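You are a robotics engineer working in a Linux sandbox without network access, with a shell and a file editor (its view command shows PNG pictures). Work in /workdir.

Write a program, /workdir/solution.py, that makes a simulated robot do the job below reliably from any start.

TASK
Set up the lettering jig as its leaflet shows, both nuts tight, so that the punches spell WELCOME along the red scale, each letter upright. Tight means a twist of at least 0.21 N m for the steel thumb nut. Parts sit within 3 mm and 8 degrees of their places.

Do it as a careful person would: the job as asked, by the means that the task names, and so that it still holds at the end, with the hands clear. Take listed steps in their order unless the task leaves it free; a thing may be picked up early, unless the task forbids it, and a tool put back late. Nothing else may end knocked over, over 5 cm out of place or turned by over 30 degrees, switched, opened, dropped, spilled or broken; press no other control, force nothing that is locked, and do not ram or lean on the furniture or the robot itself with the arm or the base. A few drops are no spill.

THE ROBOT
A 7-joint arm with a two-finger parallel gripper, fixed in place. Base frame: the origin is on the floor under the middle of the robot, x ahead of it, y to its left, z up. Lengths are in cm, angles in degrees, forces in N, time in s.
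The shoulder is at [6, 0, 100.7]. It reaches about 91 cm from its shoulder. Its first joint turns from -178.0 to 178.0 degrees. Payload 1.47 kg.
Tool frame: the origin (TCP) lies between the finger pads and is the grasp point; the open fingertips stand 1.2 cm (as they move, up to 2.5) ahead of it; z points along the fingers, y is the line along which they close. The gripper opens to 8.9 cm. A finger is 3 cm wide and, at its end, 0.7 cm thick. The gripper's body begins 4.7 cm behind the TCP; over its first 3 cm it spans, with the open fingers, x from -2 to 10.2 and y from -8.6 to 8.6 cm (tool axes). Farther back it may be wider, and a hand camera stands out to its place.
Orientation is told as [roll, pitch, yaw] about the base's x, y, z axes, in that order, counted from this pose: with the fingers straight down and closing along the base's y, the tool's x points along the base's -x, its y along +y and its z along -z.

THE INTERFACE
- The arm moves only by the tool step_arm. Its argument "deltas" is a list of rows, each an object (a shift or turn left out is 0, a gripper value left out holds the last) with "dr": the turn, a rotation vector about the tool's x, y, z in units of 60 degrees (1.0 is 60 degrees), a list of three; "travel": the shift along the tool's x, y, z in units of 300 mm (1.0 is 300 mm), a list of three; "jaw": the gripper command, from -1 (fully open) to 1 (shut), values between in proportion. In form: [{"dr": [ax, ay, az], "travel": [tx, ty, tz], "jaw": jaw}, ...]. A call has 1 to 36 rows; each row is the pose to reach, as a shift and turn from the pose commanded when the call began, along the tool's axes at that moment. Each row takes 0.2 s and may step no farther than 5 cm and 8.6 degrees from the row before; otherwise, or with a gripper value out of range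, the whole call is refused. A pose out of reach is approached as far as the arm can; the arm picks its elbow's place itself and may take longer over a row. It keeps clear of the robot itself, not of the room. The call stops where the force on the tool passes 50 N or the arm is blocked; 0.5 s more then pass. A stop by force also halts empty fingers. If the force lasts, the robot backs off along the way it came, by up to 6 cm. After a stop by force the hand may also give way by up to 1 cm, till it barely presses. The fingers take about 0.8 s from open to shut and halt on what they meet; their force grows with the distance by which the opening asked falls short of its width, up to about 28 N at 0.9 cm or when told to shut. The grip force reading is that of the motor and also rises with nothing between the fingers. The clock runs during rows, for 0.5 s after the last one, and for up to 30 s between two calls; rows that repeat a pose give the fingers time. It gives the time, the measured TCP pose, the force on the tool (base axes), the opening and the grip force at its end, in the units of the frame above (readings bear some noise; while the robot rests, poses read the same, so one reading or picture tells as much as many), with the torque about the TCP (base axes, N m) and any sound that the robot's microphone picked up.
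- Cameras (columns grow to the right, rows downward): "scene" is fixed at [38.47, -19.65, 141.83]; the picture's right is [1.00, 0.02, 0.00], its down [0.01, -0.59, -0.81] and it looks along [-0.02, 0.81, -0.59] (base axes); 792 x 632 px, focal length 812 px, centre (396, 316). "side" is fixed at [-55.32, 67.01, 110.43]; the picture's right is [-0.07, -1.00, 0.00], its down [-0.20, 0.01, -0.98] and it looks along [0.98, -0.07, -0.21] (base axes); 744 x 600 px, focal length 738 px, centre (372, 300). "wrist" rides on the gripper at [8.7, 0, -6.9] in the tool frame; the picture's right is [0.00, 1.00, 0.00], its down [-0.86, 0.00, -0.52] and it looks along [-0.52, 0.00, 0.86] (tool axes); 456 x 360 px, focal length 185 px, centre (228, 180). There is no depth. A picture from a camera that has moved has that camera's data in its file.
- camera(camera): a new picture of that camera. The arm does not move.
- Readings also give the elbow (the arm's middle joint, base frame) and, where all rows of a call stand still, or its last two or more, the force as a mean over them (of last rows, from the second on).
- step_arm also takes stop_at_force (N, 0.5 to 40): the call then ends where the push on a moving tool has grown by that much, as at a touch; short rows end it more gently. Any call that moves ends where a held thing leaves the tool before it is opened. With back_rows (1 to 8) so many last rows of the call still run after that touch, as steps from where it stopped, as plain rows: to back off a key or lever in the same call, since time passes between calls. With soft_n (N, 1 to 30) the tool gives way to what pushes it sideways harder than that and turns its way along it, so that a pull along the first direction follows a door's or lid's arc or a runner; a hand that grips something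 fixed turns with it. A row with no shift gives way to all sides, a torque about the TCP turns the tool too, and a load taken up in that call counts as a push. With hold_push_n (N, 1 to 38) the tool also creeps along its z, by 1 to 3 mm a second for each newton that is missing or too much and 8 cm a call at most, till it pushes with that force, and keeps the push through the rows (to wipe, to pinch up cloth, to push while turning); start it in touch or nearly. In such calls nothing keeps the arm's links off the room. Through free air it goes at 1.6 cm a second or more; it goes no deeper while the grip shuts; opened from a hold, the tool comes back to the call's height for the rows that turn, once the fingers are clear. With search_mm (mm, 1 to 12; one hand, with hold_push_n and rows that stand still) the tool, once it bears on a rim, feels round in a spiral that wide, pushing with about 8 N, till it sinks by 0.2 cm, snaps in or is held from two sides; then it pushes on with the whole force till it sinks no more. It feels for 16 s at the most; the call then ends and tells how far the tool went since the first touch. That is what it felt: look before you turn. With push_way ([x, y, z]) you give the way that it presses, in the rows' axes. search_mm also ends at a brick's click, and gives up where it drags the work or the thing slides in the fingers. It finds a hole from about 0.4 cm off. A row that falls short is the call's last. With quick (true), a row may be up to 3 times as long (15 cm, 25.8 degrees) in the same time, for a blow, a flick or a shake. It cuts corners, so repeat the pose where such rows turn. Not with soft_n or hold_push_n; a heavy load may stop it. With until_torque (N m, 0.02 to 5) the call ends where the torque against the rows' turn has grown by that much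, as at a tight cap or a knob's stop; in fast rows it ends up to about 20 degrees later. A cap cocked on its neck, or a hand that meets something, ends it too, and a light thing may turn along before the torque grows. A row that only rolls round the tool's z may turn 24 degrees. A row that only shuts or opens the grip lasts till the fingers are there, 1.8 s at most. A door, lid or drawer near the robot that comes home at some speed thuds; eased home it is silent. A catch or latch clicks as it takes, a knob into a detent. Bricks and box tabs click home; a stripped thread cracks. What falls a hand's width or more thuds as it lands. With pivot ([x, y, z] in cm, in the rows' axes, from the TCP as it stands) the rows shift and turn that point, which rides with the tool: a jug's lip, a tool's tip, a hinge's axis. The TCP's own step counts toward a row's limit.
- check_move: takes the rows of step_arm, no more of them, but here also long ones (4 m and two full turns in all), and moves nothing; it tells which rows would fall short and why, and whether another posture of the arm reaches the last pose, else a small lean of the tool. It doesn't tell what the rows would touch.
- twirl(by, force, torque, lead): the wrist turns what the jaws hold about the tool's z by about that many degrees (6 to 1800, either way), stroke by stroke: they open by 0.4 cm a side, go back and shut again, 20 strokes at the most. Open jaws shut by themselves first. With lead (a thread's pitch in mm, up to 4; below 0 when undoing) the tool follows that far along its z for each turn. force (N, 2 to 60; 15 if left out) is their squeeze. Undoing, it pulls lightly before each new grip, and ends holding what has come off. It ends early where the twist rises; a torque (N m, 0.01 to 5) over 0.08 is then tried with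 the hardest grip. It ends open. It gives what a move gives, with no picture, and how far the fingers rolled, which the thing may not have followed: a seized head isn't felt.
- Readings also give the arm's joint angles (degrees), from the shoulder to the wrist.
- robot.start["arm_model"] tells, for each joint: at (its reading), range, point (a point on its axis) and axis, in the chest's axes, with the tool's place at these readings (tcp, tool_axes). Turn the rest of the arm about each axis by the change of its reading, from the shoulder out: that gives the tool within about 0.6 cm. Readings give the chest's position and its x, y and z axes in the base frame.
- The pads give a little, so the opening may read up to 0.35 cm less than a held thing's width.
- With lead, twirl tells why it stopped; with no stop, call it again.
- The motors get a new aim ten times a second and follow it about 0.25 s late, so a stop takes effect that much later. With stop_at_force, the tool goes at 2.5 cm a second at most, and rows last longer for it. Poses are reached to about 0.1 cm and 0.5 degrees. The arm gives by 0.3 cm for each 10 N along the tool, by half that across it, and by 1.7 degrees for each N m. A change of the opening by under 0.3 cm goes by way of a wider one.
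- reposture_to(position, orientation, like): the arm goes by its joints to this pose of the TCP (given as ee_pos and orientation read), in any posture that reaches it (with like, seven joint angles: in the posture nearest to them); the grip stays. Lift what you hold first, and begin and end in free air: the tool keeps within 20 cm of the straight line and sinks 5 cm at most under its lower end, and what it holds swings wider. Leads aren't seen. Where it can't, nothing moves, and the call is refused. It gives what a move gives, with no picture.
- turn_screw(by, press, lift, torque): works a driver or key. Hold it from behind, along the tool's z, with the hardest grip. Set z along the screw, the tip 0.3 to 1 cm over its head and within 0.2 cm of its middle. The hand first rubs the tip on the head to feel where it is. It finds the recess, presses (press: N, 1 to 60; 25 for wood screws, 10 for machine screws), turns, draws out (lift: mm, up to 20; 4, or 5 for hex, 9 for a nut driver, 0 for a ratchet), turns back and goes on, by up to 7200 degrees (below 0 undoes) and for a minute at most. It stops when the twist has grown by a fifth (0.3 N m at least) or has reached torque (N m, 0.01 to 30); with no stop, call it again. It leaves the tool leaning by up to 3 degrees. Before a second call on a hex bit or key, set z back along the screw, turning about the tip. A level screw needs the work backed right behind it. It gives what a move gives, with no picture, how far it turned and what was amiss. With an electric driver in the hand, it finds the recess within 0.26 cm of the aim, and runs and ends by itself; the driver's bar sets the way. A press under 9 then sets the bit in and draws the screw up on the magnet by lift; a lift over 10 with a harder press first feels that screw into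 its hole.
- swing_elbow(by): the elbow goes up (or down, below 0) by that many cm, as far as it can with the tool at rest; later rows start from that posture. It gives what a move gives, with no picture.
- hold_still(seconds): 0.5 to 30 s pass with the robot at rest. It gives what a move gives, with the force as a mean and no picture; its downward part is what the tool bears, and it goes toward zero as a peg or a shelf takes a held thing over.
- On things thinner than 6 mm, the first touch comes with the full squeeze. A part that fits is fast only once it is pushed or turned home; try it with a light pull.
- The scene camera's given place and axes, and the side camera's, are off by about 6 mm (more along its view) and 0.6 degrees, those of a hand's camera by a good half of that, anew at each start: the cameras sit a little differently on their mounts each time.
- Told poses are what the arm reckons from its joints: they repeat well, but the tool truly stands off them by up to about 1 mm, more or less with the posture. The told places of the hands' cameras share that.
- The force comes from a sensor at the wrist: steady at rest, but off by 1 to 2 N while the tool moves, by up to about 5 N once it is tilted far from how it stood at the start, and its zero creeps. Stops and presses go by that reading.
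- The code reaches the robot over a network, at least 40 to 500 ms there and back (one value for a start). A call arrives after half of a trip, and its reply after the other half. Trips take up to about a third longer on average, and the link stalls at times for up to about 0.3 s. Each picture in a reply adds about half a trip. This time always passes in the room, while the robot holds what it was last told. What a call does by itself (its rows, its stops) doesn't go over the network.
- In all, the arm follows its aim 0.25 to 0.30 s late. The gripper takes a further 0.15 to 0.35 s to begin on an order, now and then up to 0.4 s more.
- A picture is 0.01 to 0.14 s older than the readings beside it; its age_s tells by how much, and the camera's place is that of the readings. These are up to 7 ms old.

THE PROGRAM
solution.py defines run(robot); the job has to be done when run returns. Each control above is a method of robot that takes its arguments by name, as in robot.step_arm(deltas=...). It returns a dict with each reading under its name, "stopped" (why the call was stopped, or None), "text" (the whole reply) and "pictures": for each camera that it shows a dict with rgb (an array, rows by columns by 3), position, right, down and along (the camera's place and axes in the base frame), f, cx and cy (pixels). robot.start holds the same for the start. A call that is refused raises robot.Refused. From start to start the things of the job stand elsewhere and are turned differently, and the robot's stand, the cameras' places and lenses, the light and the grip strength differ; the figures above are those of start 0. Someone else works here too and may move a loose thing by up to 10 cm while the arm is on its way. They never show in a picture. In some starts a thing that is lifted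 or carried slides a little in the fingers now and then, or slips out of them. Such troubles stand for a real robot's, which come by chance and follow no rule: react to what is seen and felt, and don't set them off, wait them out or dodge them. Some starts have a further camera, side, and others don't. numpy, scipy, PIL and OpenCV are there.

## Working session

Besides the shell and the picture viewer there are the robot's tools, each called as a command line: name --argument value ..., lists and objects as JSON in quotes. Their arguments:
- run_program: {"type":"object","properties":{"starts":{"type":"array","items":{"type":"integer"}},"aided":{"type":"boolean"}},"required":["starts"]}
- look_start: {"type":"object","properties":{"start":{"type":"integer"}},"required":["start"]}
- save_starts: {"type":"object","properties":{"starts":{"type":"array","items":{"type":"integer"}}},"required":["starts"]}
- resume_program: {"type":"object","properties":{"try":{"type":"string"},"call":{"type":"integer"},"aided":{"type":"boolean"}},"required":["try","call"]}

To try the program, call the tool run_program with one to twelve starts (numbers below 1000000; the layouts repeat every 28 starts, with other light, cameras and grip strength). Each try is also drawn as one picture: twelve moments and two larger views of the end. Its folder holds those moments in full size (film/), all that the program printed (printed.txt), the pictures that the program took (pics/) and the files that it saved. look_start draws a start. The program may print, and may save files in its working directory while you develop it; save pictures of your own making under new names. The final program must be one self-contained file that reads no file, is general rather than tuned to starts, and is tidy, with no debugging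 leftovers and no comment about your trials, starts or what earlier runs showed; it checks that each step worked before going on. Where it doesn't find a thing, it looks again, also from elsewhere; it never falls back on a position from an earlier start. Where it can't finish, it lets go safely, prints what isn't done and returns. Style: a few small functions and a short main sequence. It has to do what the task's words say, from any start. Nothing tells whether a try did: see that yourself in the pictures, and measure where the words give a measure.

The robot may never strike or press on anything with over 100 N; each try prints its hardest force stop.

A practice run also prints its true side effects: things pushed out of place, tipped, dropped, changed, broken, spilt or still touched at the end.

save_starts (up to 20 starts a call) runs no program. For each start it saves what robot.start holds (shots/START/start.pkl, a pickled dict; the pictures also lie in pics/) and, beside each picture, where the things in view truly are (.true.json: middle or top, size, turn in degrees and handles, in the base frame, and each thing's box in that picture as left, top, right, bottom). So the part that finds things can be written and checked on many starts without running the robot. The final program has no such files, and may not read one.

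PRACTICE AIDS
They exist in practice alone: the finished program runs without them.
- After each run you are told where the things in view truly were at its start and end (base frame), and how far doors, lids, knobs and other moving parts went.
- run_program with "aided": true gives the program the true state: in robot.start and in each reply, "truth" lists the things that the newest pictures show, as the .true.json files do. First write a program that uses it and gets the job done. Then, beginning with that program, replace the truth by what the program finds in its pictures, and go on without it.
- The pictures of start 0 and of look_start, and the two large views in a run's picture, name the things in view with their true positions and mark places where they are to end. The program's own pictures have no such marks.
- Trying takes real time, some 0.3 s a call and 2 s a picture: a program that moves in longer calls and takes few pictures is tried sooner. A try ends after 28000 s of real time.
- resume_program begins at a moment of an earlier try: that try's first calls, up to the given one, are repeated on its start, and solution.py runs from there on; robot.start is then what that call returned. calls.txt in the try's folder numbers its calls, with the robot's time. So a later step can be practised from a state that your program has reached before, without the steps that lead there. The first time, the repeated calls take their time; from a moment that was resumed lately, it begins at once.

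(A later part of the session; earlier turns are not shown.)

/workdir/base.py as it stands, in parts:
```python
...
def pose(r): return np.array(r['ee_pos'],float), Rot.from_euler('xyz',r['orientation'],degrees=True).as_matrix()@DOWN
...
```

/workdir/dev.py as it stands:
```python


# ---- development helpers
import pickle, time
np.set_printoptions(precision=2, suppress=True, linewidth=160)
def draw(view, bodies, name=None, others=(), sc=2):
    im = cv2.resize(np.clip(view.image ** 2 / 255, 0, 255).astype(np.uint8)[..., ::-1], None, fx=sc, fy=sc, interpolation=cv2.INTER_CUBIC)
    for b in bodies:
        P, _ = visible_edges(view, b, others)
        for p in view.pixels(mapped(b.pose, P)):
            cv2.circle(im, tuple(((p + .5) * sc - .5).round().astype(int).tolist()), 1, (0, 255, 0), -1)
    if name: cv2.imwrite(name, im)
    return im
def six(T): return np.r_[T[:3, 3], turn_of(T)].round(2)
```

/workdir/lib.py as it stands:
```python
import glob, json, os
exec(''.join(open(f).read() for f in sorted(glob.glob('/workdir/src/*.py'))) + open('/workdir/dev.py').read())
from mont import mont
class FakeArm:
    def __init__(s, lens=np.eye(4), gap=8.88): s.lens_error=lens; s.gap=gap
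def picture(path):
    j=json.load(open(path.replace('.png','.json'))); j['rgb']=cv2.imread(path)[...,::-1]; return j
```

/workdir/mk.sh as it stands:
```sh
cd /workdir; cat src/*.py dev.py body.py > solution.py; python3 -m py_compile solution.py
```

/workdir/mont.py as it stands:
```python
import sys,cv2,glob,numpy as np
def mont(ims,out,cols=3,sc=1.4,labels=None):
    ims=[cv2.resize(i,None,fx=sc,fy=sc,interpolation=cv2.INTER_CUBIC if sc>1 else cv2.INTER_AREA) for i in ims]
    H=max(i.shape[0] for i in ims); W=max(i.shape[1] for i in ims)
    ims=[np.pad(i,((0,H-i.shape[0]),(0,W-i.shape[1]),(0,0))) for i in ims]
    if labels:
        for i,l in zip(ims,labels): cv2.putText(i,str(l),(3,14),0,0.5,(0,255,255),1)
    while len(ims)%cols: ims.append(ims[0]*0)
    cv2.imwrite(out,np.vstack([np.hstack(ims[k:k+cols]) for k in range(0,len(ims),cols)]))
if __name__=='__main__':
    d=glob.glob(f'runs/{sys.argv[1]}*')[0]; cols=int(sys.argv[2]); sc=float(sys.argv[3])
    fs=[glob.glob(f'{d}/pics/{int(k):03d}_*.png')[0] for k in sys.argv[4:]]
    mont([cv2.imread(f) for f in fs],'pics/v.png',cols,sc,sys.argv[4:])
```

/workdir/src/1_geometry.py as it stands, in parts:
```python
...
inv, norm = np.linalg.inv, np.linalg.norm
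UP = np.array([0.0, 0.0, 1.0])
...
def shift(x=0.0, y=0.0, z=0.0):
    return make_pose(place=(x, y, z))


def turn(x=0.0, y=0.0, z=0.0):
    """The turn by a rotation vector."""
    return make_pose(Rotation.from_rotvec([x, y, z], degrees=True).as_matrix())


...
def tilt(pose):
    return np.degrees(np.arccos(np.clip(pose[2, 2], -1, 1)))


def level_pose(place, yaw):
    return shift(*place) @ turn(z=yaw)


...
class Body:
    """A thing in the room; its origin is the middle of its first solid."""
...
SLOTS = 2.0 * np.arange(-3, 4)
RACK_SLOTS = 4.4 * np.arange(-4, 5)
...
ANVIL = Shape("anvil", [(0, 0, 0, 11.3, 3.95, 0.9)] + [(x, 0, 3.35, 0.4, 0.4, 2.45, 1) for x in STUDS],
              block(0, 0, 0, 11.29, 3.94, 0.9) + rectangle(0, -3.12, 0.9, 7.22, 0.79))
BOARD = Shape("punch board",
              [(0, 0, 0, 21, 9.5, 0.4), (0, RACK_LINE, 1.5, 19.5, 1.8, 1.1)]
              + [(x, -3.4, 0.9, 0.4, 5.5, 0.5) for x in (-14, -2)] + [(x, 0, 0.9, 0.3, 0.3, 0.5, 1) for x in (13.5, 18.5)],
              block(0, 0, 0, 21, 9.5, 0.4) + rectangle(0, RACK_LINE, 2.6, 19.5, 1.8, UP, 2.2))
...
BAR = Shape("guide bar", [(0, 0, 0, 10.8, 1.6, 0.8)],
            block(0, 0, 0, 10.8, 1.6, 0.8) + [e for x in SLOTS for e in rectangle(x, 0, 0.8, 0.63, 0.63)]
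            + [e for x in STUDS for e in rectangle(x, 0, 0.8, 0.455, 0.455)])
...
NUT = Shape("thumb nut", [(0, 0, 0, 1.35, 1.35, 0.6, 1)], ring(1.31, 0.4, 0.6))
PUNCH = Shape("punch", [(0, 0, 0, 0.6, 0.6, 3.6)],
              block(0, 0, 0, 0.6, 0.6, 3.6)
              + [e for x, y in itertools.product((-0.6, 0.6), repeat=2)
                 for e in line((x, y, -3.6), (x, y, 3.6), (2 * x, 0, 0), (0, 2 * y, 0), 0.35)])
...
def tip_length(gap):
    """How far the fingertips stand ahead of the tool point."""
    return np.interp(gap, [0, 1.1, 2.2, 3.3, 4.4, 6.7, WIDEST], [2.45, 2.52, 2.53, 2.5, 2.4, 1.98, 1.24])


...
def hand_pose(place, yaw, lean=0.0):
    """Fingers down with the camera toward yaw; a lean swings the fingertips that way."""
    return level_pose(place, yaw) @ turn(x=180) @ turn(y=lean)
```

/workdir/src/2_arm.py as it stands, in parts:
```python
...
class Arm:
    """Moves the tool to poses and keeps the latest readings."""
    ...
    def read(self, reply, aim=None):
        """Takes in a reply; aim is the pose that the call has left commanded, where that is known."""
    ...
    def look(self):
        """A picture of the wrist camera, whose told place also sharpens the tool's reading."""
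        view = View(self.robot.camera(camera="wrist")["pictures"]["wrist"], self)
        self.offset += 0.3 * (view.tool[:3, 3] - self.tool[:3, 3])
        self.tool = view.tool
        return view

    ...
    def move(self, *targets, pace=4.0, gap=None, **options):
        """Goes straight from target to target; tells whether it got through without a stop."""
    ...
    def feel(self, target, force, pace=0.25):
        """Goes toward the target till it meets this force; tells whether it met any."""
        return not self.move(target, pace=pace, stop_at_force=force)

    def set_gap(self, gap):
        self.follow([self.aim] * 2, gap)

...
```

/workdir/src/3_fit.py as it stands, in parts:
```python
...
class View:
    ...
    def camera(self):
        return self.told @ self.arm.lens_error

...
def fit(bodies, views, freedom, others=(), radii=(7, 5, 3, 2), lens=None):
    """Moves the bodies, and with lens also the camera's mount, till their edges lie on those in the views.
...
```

run_program --starts '[5]' --aided true

```text
start 5: the program ran to its end; ended at 161 s after 76 calls; force stops 0; side effects: jig nut1 is still touched; picture: runs/017_start5/film.png
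truly, at the start (base frame, cm): blank door plate middle [32.8, 30.0, 75.9], turned -45.0 degrees; blue guide bar middle [30.7, 24.7, 74.8], turned -43.0 degrees; black spacer middle [48.2, 19.7, 75.5], turned -171.0 degrees; black spacer middle [38.2, 33.5, 75.5], turned 170.0 degrees; green letter punch middle [38.7, 43.3, 78.4], turned -45.0 degrees; red letter punch middle [41.9, 40.2, 78.4], turned -45.0 degrees; red letter punch middle [45.0, 37.1, 78.4], turned -45.0 degrees; yellow letter punch middle [48.1, 33.9, 78.4], turned -45.0 degrees; purple letter punch middle [51.2, 30.8, 78.4], turned -45.0 degrees; orange letter punch middle [57.4, 24.6, 78.4], turned -45.0 degrees; blue letter punch middle [60.5, 21.5, 78.4], turned -45.0 degrees; steel thumb nut middle [43.9, 44.9, 74.7], turned -50.0 degrees; steel thumb nut middle [40.3, 17.0, 74.8], turned -111.0 degrees; jig anvil middle [21.2, 57.3, 77.3], turned -45.0 degrees; white letter punch middle [35.6, 46.4, 78.4], turned -45.0 degrees; jig leaflet middle [34.6, 71.4, 87.9], turned -45.0 degrees
truly, at the end (base frame, cm): blank door plate middle [21.1, 57.3, 75.9], turned -45.0 degrees; blue guide bar middle [21.2, 57.3, 78.3], turned -45.0 degrees; black spacer middle [14.6, 63.9, 76.8], turned -170.0 degrees; black spacer middle [27.9, 50.6, 76.8], turned 169.0 degrees; green letter punch middle [38.8, 43.3, 78.4], turned -45.0 degrees; red letter punch middle [41.9, 40.2, 78.4], turned -45.0 degrees; red letter punch middle [45.0, 37.1, 78.4], turned -45.0 degrees; yellow letter punch middle [48.1, 33.9, 78.4], turned -45.0 degrees; purple letter punch middle [51.2, 30.8, 78.4], turned -45.0 degrees; orange letter punch middle [57.4, 24.6, 78.4], turned -45.0 degrees; blue letter punch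 middle [60.5, 21.5, 78.4], turned -45.0 degrees; steel thumb nut middle [43.9, 44.9, 74.7], turned -50.0 degrees; steel thumb nut middle [27.8, 50.6, 80.5], turned -113.0 degrees; white letter punch middle [35.6, 46.4, 78.4], turned -45.0 degrees; jig anvil middle [21.2, 57.3, 77.3], turned -45.0 degrees; jig leaflet middle [34.6, 71.4, 87.9], turned -45.0 degrees
64] | stopped in row 3: it sank and bears again, or is held from two sides; the commanded pose is now the measured one [-0.01 -0.07  0.07  0.97  2.44 -0.2 ]
after [0.91] [-0.08 -0.05 -0.02 -0.19 -0.01 -0.18]
spacer [1.] [48.1  19.74 75.5  -0.    0.   45.  ]
False
gap 2.16 [ 0.4 -0.1  0.8]
held [0.98] [-0.    0.02 -0.03 -0.14  0.01  0.  ]
off [ 0.   -0.05  0.36  0.05 -0.19  0.13]
feel True [ 0.01 -0.02  2.49 -0.03 -0.07  0.15] [ 0.2 -0.2  0.3] [-0.01  0.06  0.01]
ft_force: [0.0, 0.9, 1.1] | mean force: [-0.05, -0.88, 4.94] | torque: [0.0, 0.01, 0.01] | finger_gap: 2.16 | finger_force: 27.5 | the tool went since the first touch: [-0.05, -0.15, 0.0] | stopped in row 3: it sank and bears again, or is held from two sides; the commanded pose is now the measured one [-0.12 -0.06 -0.01  0.66 -0.77 -0.25]
after [0.85] [-0.37 -0.05 -0.57  0.45  3.11 -5.7 ]
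spacer [1.] [38.17 33.52 75.5  -0.    0.   45.  ]
False
gap 2.16 [0.2 0.  0.2]
held [1.] [-0.04  0.01 -0.03  0.02 -0.04 -0.  ]
off [-0.02  0.    0.34  0.33 -0.22  0.06]
feel True [-0.03  0.01  4.46  0.27 -0.08  0.06] [ 0.  -0.5  0.5] [0.01 0.03 0.  ]
ft_force: [0.2, 0.0, 1.0] | mean force: [-0.19, -0.58, 2.43] | torque: [-0.01, 0.04, 0.0] | finger_gap: 2.16 | finger_force: 27.8 | the tool went since the first touch: [-0.03, -0.11, -4.5] | stopped in row 3: it sank and bears again, or is held from two sides; the commanded pose is now the measured one [-0.1  -0.05 -0.03 -0.03 -0.18 -0.04]
after [0.91] [-0.07 -0.06 -0.14 -0.48  3.02  5.94]
guide bar [0.98] [ 30.7   24.79  74.8   -0.    -0.   -43.5 ]
True
gap 3.21 [ 0.2 -0.1  1.8]
held [0.94] [-0.03  0.03 -0.01 -0.29  0.03  0.07]
off [ 0.01  0.06  0.28 -0.24  0.2  -0.11]
feel True [ 0.02  0.    1.17  0.06  0.06 -0.04] [ 0.2 -0.6 -1.3] [0.05 0.06 0.02]
ft_force: [0.3, -0.3, -1.0] | mean force: [-0.21, -0.65, 2.31] | torque: [-0.01, -0.02, 0.0] | finger_gap: 3.21 | finger_force: 27.8 | the tool went since the first touch: [-0.03, -0.1, -1.21] | stopped in row 3: it sank and bears again, or is held from two sides; the commanded pose is now the measured one [ 0.   -0.03 -0.02 -0.25  1.36  0.26]
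after [0.92] [-0.02  0.07  0.01  6.93  0.22  0.3 ]
nut [0.78] [40.23 16.99 74.86  4.68 -3.58 47.9 ] 5.715635635933174
thumb nut [0.66] [40.26 16.98 74.86  4.53 -3.58 47.9 ]
True
gap 2.65 [ 1.3 -0.8  2. ]
held [0.73] [  0.01   0.    -0.15  -0.03 -10.07   0.  ]
off [-0.05 -0.03  0.29  0.21  0.04  0.02]
feel True [-0.06 -0.    0.86  0.22  0.03 -0.03] [0.4 0.  0.9] [-0.02  0.07  0.  ]
```

```bash
cd /workdir && d=$(ls -d runs/* | tail -1); echo $d; grep -v ^ft_force $d/printed.txt | cut -c1-220; tail -5 $d/calls.txt
```

```text
runs/017_start5
door plate [0.97] [ 32.8   30.03  75.95   0.     0.   -45.08]
False
gap 3.59 [0.4 0.3 0.5]
held [0.89] [ 0.04 -0.   -0.04  0.93  0.16  0.13]
off [ 0.03 -0.03  0.29  0.2   0.03  0.13]
feel True [ 0.06 -0.01  2.78  0.17  0.04  0.12] [ 0.1  0.1 -1. ] [-0.01  0.01  0.01]
after [0.91] [-0.08 -0.05 -0.02 -0.19 -0.01 -0.18]
spacer [1.] [48.1  19.74 75.5  -0.    0.   45.  ]
False
gap 2.16 [ 0.4 -0.1  0.8]
held [0.98] [-0.    0.02 -0.03 -0.14  0.01  0.  ]
off [ 0.   -0.05  0.36  0.05 -0.19  0.13]
feel True [ 0.01 -0.02  2.49 -0.03 -0.07  0.15] [ 0.2 -0.2  0.3] [-0.01  0.06  0.01]
after [0.85] [-0.37 -0.05 -0.57  0.45  3.11 -5.7 ]
spacer [1.] [38.17 33.52 75.5  -0.    0.   45.  ]
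False
gap 2.16 [0.2 0.  0.2]
held [1.] [-0.04  0.01 -0.03  0.02 -0.04 -0.  ]
off [-0.02  0.    0.34  0.33 -0.22  0.06]
feel True [-0.03  0.01  4.46  0.27 -0.08  0.06] [ 0.  -0.5  0.5] [0.01 0.03 0.  ]
after [0.91] [-0.07 -0.06 -0.14 -0.48  3.02  5.94]
guide bar [0.98] [ 30.7   24.79  74.8   -0.    -0.   -43.5 ]
True
gap 3.21 [ 0.2 -0.1  1.8]
held [0.94] [-0.03  0.03 -0.01 -0.29  0.03  0.07]
off [ 0.01  0.06  0.28 -0.24  0.2  -0.11]
feel True [ 0.02  0.    1.17  0.06  0.06 -0.04] [ 0.2 -0.6 -1.3] [0.05 0.06 0.02]
after [0.92] [-0.02  0.07  0.01  6.93  0.22  0.3 ]
nut [0.78] [40.23 16.99 74.86  4.68 -3.58 47.9 ] 5.715635635933174
thumb nut [0.66] [40.26 16.98 74.86  4.53 -3.58 47.9 ]
True
gap 2.65 [ 1.3 -0.8  2. ]
held [0.73] [  0.01   0.    -0.15  -0.03 -10.07   0.  ]
off [-0.05 -0.03  0.29  0.21  0.04  0.02]
feel True [-0.06 -0.    0.86  0.22  0.03 -0.03] [0.4 0.  0.9] [-0.02  0.07  0.  ]
72 155.6 s step_arm
73 156.1 s camera
74 157.8 s step_arm
75 158.2 s camera
76 160.6 s step_arm
```

```bash
cd /workdir && cp body.py body_insert.py && cat > body.py <<'EOF'
def short(t): return ' | '.join(l for l in t.split('\n') if not l.startswith(('ee_pos','orientation','joint a','elbow','chest')))
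def run(robot):
    a=Arm(robot)
    A=Body(ANVIL,level_pose((21.2,57.3,74.9),-45.08))
    a.lens_error=shift(.039,-.184,.678)@turn(-.112,-.081,.264)
    def nut():
        r=robot.camera(camera='wrist'); print([(t['centre'],t['yaw'],t['tilt']) for t in r['truth'] if ('nut' in t['name'] or 'anvil' in t['name']) and t['centre'][2]>77])
    print(six(a.tool),tilt(a.tool)); nut()
    a.set_gap(3.8); nut(); a.move(shift(z=3)@a.aim)
    N=Body(NUT,A.pose@shift(9.4,0,5.6)); a.move(hand_pose(N.place+(0,0,5),45)); v=a.look(); print(fit([N],[v],(.2,.2,.3,.1,.1,.1)),six(inv(A.pose)@N.pose)); draw(v,[N],'a1.png')
    a.move(hand_pose(N.place+(0,0,tip_length(2.7)-.3),45))
    for k in range(8):
        a.read(robot.twirl(by=720,force=15,torque=0.3,lead=1.25)); print(short(a.text),a.tool[:3,3]); nut()
        if a.stopped: break
    a.move(shift(z=4)@a.aim); nut()
EOF
sh mk.sh
```

```text
(no output)
```

resume_program --try "runs/017_start5" --call 76 --aided true

```text
start 5: the program ran to its end; ended at 348 s after 17 calls; force stops 0; side effects: none; picture: runs/018_start5/film.png
truly, at the start (base frame, cm): blank door plate middle [32.8, 30.0, 75.9], turned -45.0 degrees; blue guide bar middle [30.7, 24.7, 74.8], turned -43.0 degrees; black spacer middle [48.2, 19.7, 75.5], turned -171.0 degrees; black spacer middle [38.2, 33.5, 75.5], turned 170.0 degrees; green letter punch middle [38.7, 43.3, 78.4], turned -45.0 degrees; red letter punch middle [41.9, 40.2, 78.4], turned -45.0 degrees; red letter punch middle [45.0, 37.1, 78.4], turned -45.0 degrees; yellow letter punch middle [48.1, 33.9, 78.4], turned -45.0 degrees; purple letter punch middle [51.2, 30.8, 78.4], turned -45.0 degrees; orange letter punch middle [57.4, 24.6, 78.4], turned -45.0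 degrees; blue letter punch middle [60.5, 21.5, 78.4], turned -45.0 degrees; steel thumb nut middle [43.9, 44.9, 74.7], turned -50.0 degrees; steel thumb nut middle [40.3, 17.0, 74.8], turned -111.0 degrees; jig anvil middle [21.2, 57.3, 77.3], turned -45.0 degrees; white letter punch middle [35.6, 46.4, 78.4], turned -45.0 degrees; jig leaflet middle [34.6, 71.4, 87.9], turned -45.0 degrees
truly, at the end (base frame, cm): blank door plate middle [21.1, 57.3, 75.9], turned -45.0 degrees; blue guide bar middle [21.2, 57.3, 78.3], turned -45.0 degrees; black spacer middle [14.6, 63.9, 76.8], turned -170.0 degrees; black spacer middle [27.9, 50.6, 76.8], turned 169.0 degrees; green letter punch middle [38.8, 43.3, 78.4], turned -45.0 degrees; red letter punch middle [41.9, 40.2, 78.4], turned -45.0 degrees; red letter punch middle [45.0, 37.1, 78.4], turned -45.0 degrees; yellow letter punch middle [48.1, 33.9, 78.4], turned -45.0 degrees; purple letter punch middle [51.2, 30.8, 78.4], turned -45.0 degrees; orange letter punch middle [57.4, 24.6, 78.4], turned -45.0 degrees; blue letter punch middle [60.5, 21.5, 78.4], turned -45.0 degrees; steel thumb nut middle [43.9, 44.9, 74.7], turned -50.0 degrees; steel thumb nut middle [27.8, 50.6, 79.7], turned -134.0 degrees; white letter punch middle [35.6, 46.4, 78.4], turned -45.0 degrees; jig anvil middle [21.2, 57.3, 77.3], turned -45.0 degrees; jig leaflet middle [34.6, 71.4, 87.9], turned -45.0 degrees
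[ 28.28  50.96  83.17 162.67  66.99 -14.61] 169.8921644616663
[([27.8, 50.6, 80.5], -113.0, 0), ([21.2, 57.3, 77.3], -45.0, 0)]
[([27.8, 50.6, 80.5], -113.0, 0), ([21.2, 57.3, 77.3], -45.0, 0)]
[0.71] [ 9.42 -0.09  5.54 -0.   -0.    0.  ]
t: 221.0 | ft_force: [0.1, 0.0, 0.6] | mean force: [0.19, 0.0, 0.46] | torque: [-0.02, 0.01, 0.01] | finger_gap: 4.08 | finger_force: 0.1 | fingers rolled: 720.0 | strokes: 6 [27.85 50.61 82.42]
[([27.8, 50.6, 80.2], -113.0, 0), ([21.2, 57.3, 77.3], -45.0, 0)]
t: 276.2 | ft_force: [0.0, 0.3, 0.3] | mean force: [0.09, 0.17, 0.29] | torque: [-0.06, -0.01, 0.01] | finger_gap: 4.08 | finger_force: 0.1 | fingers rolled: 720.0 | strokes: 6 [27.88 50.65 82.22]
[([27.8, 50.6, 80.0], -113.0, 0), ([21.2, 57.3, 77.3], -45.0, 0)]
t: 330.9 | ft_force: [-0.2, -0.2, 0.6] | mean force: [-0.13, -0.07, 0.45] | torque: [0.01, -0.04, 0.01] | finger_gap: 4.08 | finger_force: 0.1 | fingers rolled: 720.0 | strokes: 6 [27.8  50.66 82.  ]
[([27.8, 50.6, 79.7], -113.0, 0), ([21.2, 57.3, 77.3], -45.0, 0)]
t: 344.6 | ft_force: [-0.2, 0.1, 0.2] | mean force: [-0.14, 0.18, 0.2] | torque: [-0.02, -0.03, 0.01] | finger_gap: 4.08 | finger_force: 0.1 | fingers rolled: 10.0 | strokes: 2 | stopped: the twist at the wrist rose to the torque asked for [27.8  50.65 81.99]
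[([27.8, 50.6, 79.7], -134.0, 0), ([21.2, 57.3, 77.3], -45.0, 0)]
[([27.8, 50.6, 79.7], -134.0, 0), ([21.2, 57.3, 77.3], -45.0, 0)]
```

```bash
cd /workdir && d=$(ls -d runs/* | tail -1); echo $d; cat $d/printed.txt | cut -c1-620; tail -5 $d/calls.txt
```

```text
runs/018_start5
[ 28.28  50.96  83.17 162.67  66.99 -14.61] 169.8921644616663
[([27.8, 50.6, 80.5], -113.0, 0), ([21.2, 57.3, 77.3], -45.0, 0)]
[([27.8, 50.6, 80.5], -113.0, 0), ([21.2, 57.3, 77.3], -45.0, 0)]
[0.71] [ 9.42 -0.09  5.54 -0.   -0.    0.  ]
t: 221.0 | ft_force: [0.1, 0.0, 0.6] | mean force: [0.19, 0.0, 0.46] | torque: [-0.02, 0.01, 0.01] | finger_gap: 4.08 | finger_force: 0.1 | fingers rolled: 720.0 | strokes: 6 [27.85 50.61 82.42]
[([27.8, 50.6, 80.2], -113.0, 0), ([21.2, 57.3, 77.3], -45.0, 0)]
t: 276.2 | ft_force: [0.0, 0.3, 0.3] | mean force: [0.09, 0.17, 0.29] | torque: [-0.06, -0.01, 0.01] | finger_gap: 4.08 | finger_force: 0.1 | fingers rolled: 720.0 | strokes: 6 [27.88 50.65 82.22]
[([27.8, 50.6, 80.0], -113.0, 0), ([21.2, 57.3, 77.3], -45.0, 0)]
t: 330.9 | ft_force: [-0.2, -0.2, 0.6] | mean force: [-0.13, -0.07, 0.45] | torque: [0.01, -0.04, 0.01] | finger_gap: 4.08 | finger_force: 0.1 | fingers rolled: 720.0 | strokes: 6 [27.8  50.66 82.  ]
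[([27.8, 50.6, 79.7], -113.0, 0), ([21.2, 57.3, 77.3], -45.0, 0)]
t: 344.6 | ft_force: [-0.2, 0.1, 0.2] | mean force: [-0.14, 0.18, 0.2] | torque: [-0.02, -0.03, 0.01] | finger_gap: 4.08 | finger_force: 0.1 | fingers rolled: 10.0 | strokes: 2 | stopped: the twist at the wrist rose to the torque asked for [27.8  50.65 81.99]
[([27.8, 50.6, 79.7], -134.0, 0), ([21.2, 57.3, 77.3], -45.0, 0)]
[([27.8, 50.6, 79.7], -134.0, 0), ([21.2, 57.3, 77.3], -45.0, 0)]
89 331.4 s camera
90 344.6 s twirl
91 345.1 s camera
92 346.6 s step_arm
93 347.1 s camera
```

```bash
cd /workdir && cat > body.py <<'EOF'
def short(t): return ' | '.join(l for l in t.split('\n') if not l.startswith(('ee_pos','orientation','joint','elbow','chest')))
def run(robot):
    a=Arm(robot)
    A=Body(ANVIL,level_pose((21.2,57.3,74.9),-45.08)); B=Body(BOARD,level_pose((43.149,29.025,74.4),-45.05))
    G=Body(BAR,A.pose@shift(0,0,3.4))
    a.lens_error=shift(.039,-.184,.678)@turn(-.112,-.081,.264)
    def truth(key):
        r=robot.camera(camera='wrist'); print([(t['centre'],t['yaw'],t['tilt']) for t in r['truth'] if key in t['name'] and t['centre'][2]>77 and t['centre'][0]<33])
    def go(T,**k):
        hi=lambda T: shift(z=max(0,93-T[2,3]))@T
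        a.move(hi(a.aim),hi(T),T,**k)
    a.move(shift(z=-4)@a.aim)
    for tq in (.3,.45):
        a.read(robot.twirl(by=60,force=15,torque=tq,lead=1.25)); print(short(a.text)); truth('nut')
    a.move(shift(z=4)@a.aim)
    done=[]
    for slot,k in enumerate((8,2,4)):
        K=Body(PUNCH,B.pose@shift(RACK_SLOTS[k],7,4))
        grip=shift(0,0,3.6-1.4)@turn(z=90)@turn(x=180)@turn(y=(0,15,0)[slot])@shift(0,0,-2.52)
        go(shift(z=3)@K.pose@grip,gap=2.8); v=a.look(); print(fit([K],[v],(.3,.3,.02,2,2,3),[B]),six(inv(B.pose)@K.pose))
        a.move(K.pose@grip); a.set_gap(0); a.look(); H=inv(a.tool)@K.pose
        a.move(shift(z=3)@a.aim,pace=1)
        top=G.pose@shift(SLOTS[slot],0,.8+3.6)
        go(shift(z=1)@top@inv(H)); print('gap',a.gap,a.stopped)
        if a.gap<.5: continue
        v=a.look(); K.pose=a.tool@H; print(fit([K],[v],(.05,.2,.2,3,.5,.5)),six(inv(a.tool@H)@K.pose)); H=inv(a.tool)@K.pose
        G0=G.pose; print('bar',fit([G],[v],(.1,.1,.02,.02,.02,.3),[K]+done,radii=(3,2)),six(inv(G0)@G.pose)); draw(v,[K,G],'a%d.png'%slot,[K,G]+done)
        top=G.pose@shift(SLOTS[slot],0,.8+3.6)
        a.move(shift(z=.3)@top@inv(H)); a.look(); print('off',six(inv(top)@a.tool@H))
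        print('feel',a.feel(shift(z=-1.4)@top@inv(H),4),six(inv(top)@a.tool@H))
        if (inv(top)@a.tool@H)[2,3]>-.5:
            a.read(robot.step_arm(deltas=[{}]*3,hold_push_n=5,search_mm=3,push_way=(a.aim[:3,:3].T@-UP).tolist())); print(short(a.text),six(inv(top)@a.tool@H))
            if (inv(top)@a.tool@H)[2,3]<-1.5: a.move(shift(z=-1.4-(inv(top)@a.tool@H)[2,3])@a.aim,pace=.5)
        a.set_gap(2.2); a.move(shift(z=3)@a.aim); truth('punch'); K.pose=shift(z=-3)@top; done.append(K)
    # drag the anvil by the near nut
    N=A.pose@shift(9.4,0,4.8)
    go(hand_pose(N[:3,3]+(0,0,2.2),-45),gap=4); a.set_gap(0)
    for k in range(4):
        a.move(shift(-1.8,-1.8,0)@a.aim,pace=.5); print(a.force,a.torque,a.stopped); truth('anvil')
    a.set_gap(4); a.move(shift(z=10)@a.aim)
EOF
sh mk.sh
```

```text
(no output)
```

resume_program --try "runs/018_start5" --call 93 --aided true

```text
start 5: the program ran to its end; ended at 512 s after 64 calls; force stops 0; side effects: jig base was pushed out of place; picture: runs/019_start5/film.png
truly, at the start (base frame, cm): blank door plate middle [32.8, 30.0, 75.9], turned -45.0 degrees; blue guide bar middle [30.7, 24.7, 74.8], turned -43.0 degrees; black spacer middle [48.2, 19.7, 75.5], turned -171.0 degrees; black spacer middle [38.2, 33.5, 75.5], turned 170.0 degrees; green letter punch middle [38.7, 43.3, 78.4], turned -45.0 degrees; red letter punch middle [41.9, 40.2, 78.4], turned -45.0 degrees; red letter punch middle [45.0, 37.1, 78.4], turned -45.0 degrees; yellow letter punch middle [48.1, 33.9, 78.4], turned -45.0 degrees; purple letter punch middle [51.2, 30.8, 78.4], turned -45.0 degrees; orange letter punch middle [57.4, 24.6, 78.4], turned -45.0 degrees; blue letter punch middle [60.5, 21.5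, 78.4], turned -45.0 degrees; steel thumb nut middle [43.9, 44.9, 74.7], turned -50.0 degrees; steel thumb nut middle [40.3, 17.0, 74.8], turned -111.0 degrees; jig anvil middle [21.2, 57.3, 77.3], turned -45.0 degrees; white letter punch middle [35.6, 46.4, 78.4], turned -45.0 degrees; jig leaflet middle [34.6, 71.4, 87.9], turned -45.0 degrees
truly, at the end (base frame, cm): blank door plate middle [17.6, 53.0, 75.9], turned -71.0 degrees; blue guide bar middle [17.6, 53.0, 78.3], turned -70.0 degrees; black spacer middle [14.5, 61.8, 76.8], turned 164.0 degrees; black spacer middle [20.8, 44.1, 76.8], turned 143.0 degrees; green letter punch middle [38.8, 43.3, 78.4], turned -45.0 degrees; red letter punch middle [17.9, 61.1, 76.4], turned -162.0 degrees; red letter punch middle [45.0, 37.1, 78.4], turned -45.0 degrees; yellow letter punch middle [16.9, 54.8, 79.7], turned -70.0 degrees; purple letter punch middle [51.2, 30.8, 78.4], turned -45.0 degrees; orange letter punch middle [57.4, 24.6, 78.4], turned -45.0 degrees; blue letter punch middle [14.4, 68.3, 74.6], turned -48.0 degrees; steel thumb nut middle [43.9, 44.9, 74.7], turned -50.0 degrees; steel thumb nut middle [20.7, 44.1, 79.7], turned -165.0 degrees; jig anvil middle [17.6, 53.0, 77.3], turned -71.0 degrees; white letter punch middle [35.6, 46.4, 78.4], turned -45.0 degrees; jig leaflet middle [34.6, 71.4, 87.9], turned -45.0 degrees
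t: 361.5 | ft_force: [-0.6, -0.1, 0.3] | mean force: [-0.34, 0.03, 0.27] | torque: [-0.01, -0.1, 0.0] | finger_gap: 4.08 | finger_force: 0.0 | fingers rolled: 1.0 | strokes: 2 | stopped: the twist at the wrist rose to the torque asked for
[([27.8, 50.6, 79.7], -137.0, 0)]
t: 375.2 | ft_force: [-0.4, 0.2, 0.6] | mean force: [0.06, 0.24, 0.37] | torque: [-0.05, -0.06, 0.0] | finger_gap: 4.08 | finger_force: 0.1 | fingers rolled: 1.0 | strokes: 2 | stopped: the twist at the wrist rose to the torque asked for
[([27.8, 50.6, 79.7], -141.0, 0)]
[0.92] [17.59  7.27  4.    0.26  0.09 -0.07]
gap 1.19 None
[0.91] [-0.02  0.01 -0.12  2.44 -0.12  0.02]
bar [0.93] [ 0.01  0.01 -0.   -0.    0.    0.15]
off [-0.03 -0.13  0.34  0.1   0.35  0.07]
feel True [-0.01 -0.11  0.1   0.09  0.31  0.02]
t: 414.3 | ft_force: [1.3, -0.2, 4.6] | mean force: [0.19, 0.18, 4.5] | torque: [-0.12, -0.14, 0.01] | finger_gap: 1.19 | finger_force: 28.0 | the tool went since the first touch: [-0.04, -0.27, 0.0] [ 0.17 -0.31  0.09  0.19 -0.09 -0.17]
[([16.4, 60.8, 82.7], -45.0, 0)]
[0.93] [-8.83  7.1   4.    0.78  0.1   0.02]
gap 1.19 None
[0.79] [-0.01 -0.08  0.04 -0.74 -0.25  0.01]
bar [0.93] [-0.01  0.03  0.    0.   -0.    0.07]
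off [-0.32  0.44  1.81  0.87  0.89  0.21]
feel True [-0.44  0.56  1.87  1.1   1.15  0.21]
t: 454.6 | ft_force: [0.1, -0.2, 5.1] | mean force: [0.22, -0.26, 4.47] | torque: [-0.04, 0.05, 0.01] | finger_gap: 1.19 | finger_force: 28.0 | the tool went since the first touch: [-0.22, 0.04, 0.0] [-0.6   0.45  1.85  1.41  1.33 -0.83]
[([18.3, 61.0, 82.7], -46.0, 0)]
[0.79] [-0.01  7.13  4.    0.6   0.48  0.2 ]
gap 1.19 None
[0.97] [-0.06 -0.04 -0.    1.81 -0.02  0.06]
bar [0.82] [ 0.02 -0.02  0.   -0.   -0.   -0.06]
off [ 0.01 -0.04  0.25  0.   -0.03 -0.07]
feel True [ 0.01 -0.03 -0.06  0.01 -0.01 -0.04]
t: 483.8 | ft_force: [-0.3, -0.3, 0.6] | mean force: [0.04, -0.28, 1.97] | torque: [-0.03, -0.02, 0.01] | finger_gap: 1.19 | finger_force: 27.6 | the tool went since the first touch: [0.04, 0.23, -2.95] | stopped in row 3: it sank and bears again, or is held from two sides; the commanded pose is now the measured one [-0.06  0.17 -3.01  0.02 -1.11 -0.2 ]
[([19.8, 58.7, 79.7], -45.0, 0)]
[6.1 5.1 0.2] [ 0.06 -0.23 -0.04] None
[([20.6, 56.3, 77.3], -51.0, 0)]
[5.2 4.7 0.6] [ 0.07 -0.19  0.15] None
[([19.6, 55.2, 77.3], -58.0, 0)]
[5.6 8.4 0.4] [-0.09  0.04 -0.35] None
[([18.6, 54.2, 77.3], -64.0, 0)]
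[4.3 8.1 0.3] [ 0.02 -0.07 -0.3 ] None
[([17.6, 53.0, 77.3], -71.0, 0)]
```

```bash
cd /workdir && d=$(ls -d runs/* | tail -1); echo $d; cat $d/printed.txt | cut -c1-520; tail -2 $d/calls.txt
```

```text
runs/019_start5
t: 361.5 | ft_force: [-0.6, -0.1, 0.3] | mean force: [-0.34, 0.03, 0.27] | torque: [-0.01, -0.1, 0.0] | finger_gap: 4.08 | finger_force: 0.0 | fingers rolled: 1.0 | strokes: 2 | stopped: the twist at the wrist rose to the torque asked for
[([27.8, 50.6, 79.7], -137.0, 0)]
t: 375.2 | ft_force: [-0.4, 0.2, 0.6] | mean force: [0.06, 0.24, 0.37] | torque: [-0.05, -0.06, 0.0] | finger_gap: 4.08 | finger_force: 0.1 | fingers rolled: 1.0 | strokes: 2 | stopped: the twist at the wrist rose to the torque asked for
[([27.8, 50.6, 79.7], -141.0, 0)]
[0.92] [17.59  7.27  4.    0.26  0.09 -0.07]
gap 1.19 None
[0.91] [-0.02  0.01 -0.12  2.44 -0.12  0.02]
bar [0.93] [ 0.01  0.01 -0.   -0.    0.    0.15]
off [-0.03 -0.13  0.34  0.1   0.35  0.07]
feel True [-0.01 -0.11  0.1   0.09  0.31  0.02]
t: 414.3 | ft_force: [1.3, -0.2, 4.6] | mean force: [0.19, 0.18, 4.5] | torque: [-0.12, -0.14, 0.01] | finger_gap: 1.19 | finger_force: 28.0 | the tool went since the first touch: [-0.04, -0.27, 0.0] [ 0.17 -0.31  0.09  0.19 -0.09 -0.17]
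[([16.4, 60.8, 82.7], -45.0, 0)]
[0.93] [-8.83  7.1   4.    0.78  0.1   0.02]
gap 1.19 None
[0.79] [-0.01 -0.08  0.04 -0.74 -0.25  0.01]
bar [0.93] [-0.01  0.03  0.    0.   -0.    0.07]
off [-0.32  0.44  1.81  0.87  0.89  0.21]
feel True [-0.44  0.56  1.87  1.1   1.15  0.21]
t: 454.6 | ft_force: [0.1, -0.2, 5.1] | mean force: [0.22, -0.26, 4.47] | torque: [-0.04, 0.05, 0.01] | finger_gap: 1.19 | finger_force: 28.0 | the tool went since the first touch: [-0.22, 0.04, 0.0] [-0.6   0.45  1.85  1.41  1.33 -0.83]
[([18.3, 61.0, 82.7], -46.0, 0)]
[0.79] [-0.01  7.13  4.    0.6   0.48  0.2 ]
gap 1.19 None
[0.97] [-0.06 -0.04 -0.    1.81 -0.02  0.06]
bar [0.82] [ 0.02 -0.02  0.   -0.   -0.   -0.06]
off [ 0.01 -0.04  0.25  0.   -0.03 -0.07]
feel True [ 0.01 -0.03 -0.06  0.01 -0.01 -0.04]
t: 483.8 | ft_force: [-0.3, -0.3, 0.6] | mean force: [0.04, -0.28, 1.97] | torque: [-0.03, -0.02, 0.01] | finger_gap: 1.19 | finger_force: 27.6 | the tool went since the first touch: [0.04, 0.23, -2.95] | stopped in row 3: it sank and bears again, or is held from two sides; the commanded pose is now the measured one [-0.06  0.17 -3.01  0.02 -1.11 -0.2 ]
[([19.8, 58.7, 79.7], -45.0, 0)]
[6.1 5.1 0.2] [ 0.06 -0.23 -0.04] None
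[([20.6, 56.3, 77.3], -51.0, 0)]
[5.2 4.7 0.6] [ 0.07 -0.19  0.15] None
[([19.6, 55.2, 77.3], -58.0, 0)]
[5.6 8.4 0.4] [-0.09  0.04 -0.35] None
[([18.6, 54.2, 77.3], -64.0, 0)]
[4.3 8.1 0.3] [ 0.02 -0.07 -0.3 ] None
[([17.6, 53.0, 77.3], -71.0, 0)]
156 509.8 s step_arm
157 511.4 s step_arm
```

```bash
cd /workdir && python3 - <<'EOF'
from lib import *
f=sorted(glob.glob('runs/019_start5/pics/*_wrist.png')); print(len(f))
ims=[]
for k in (3,4,5,15,17,18):
    im=cv2.imread(f[k]); ims.append(cv2.resize(im[150:270,188:268],None,fx=6,fy=6,interpolation=cv2.INTER_CUBIC))
for k in (0,2): ims.append(cv2.resize(cv2.imread('runs/019_start5/a%d.png'%k)[300:540,376:536],None,fx=3,fy=3))
mont(ims,'pics/v.png',4,1.0)
EOF
```

```text
22
```

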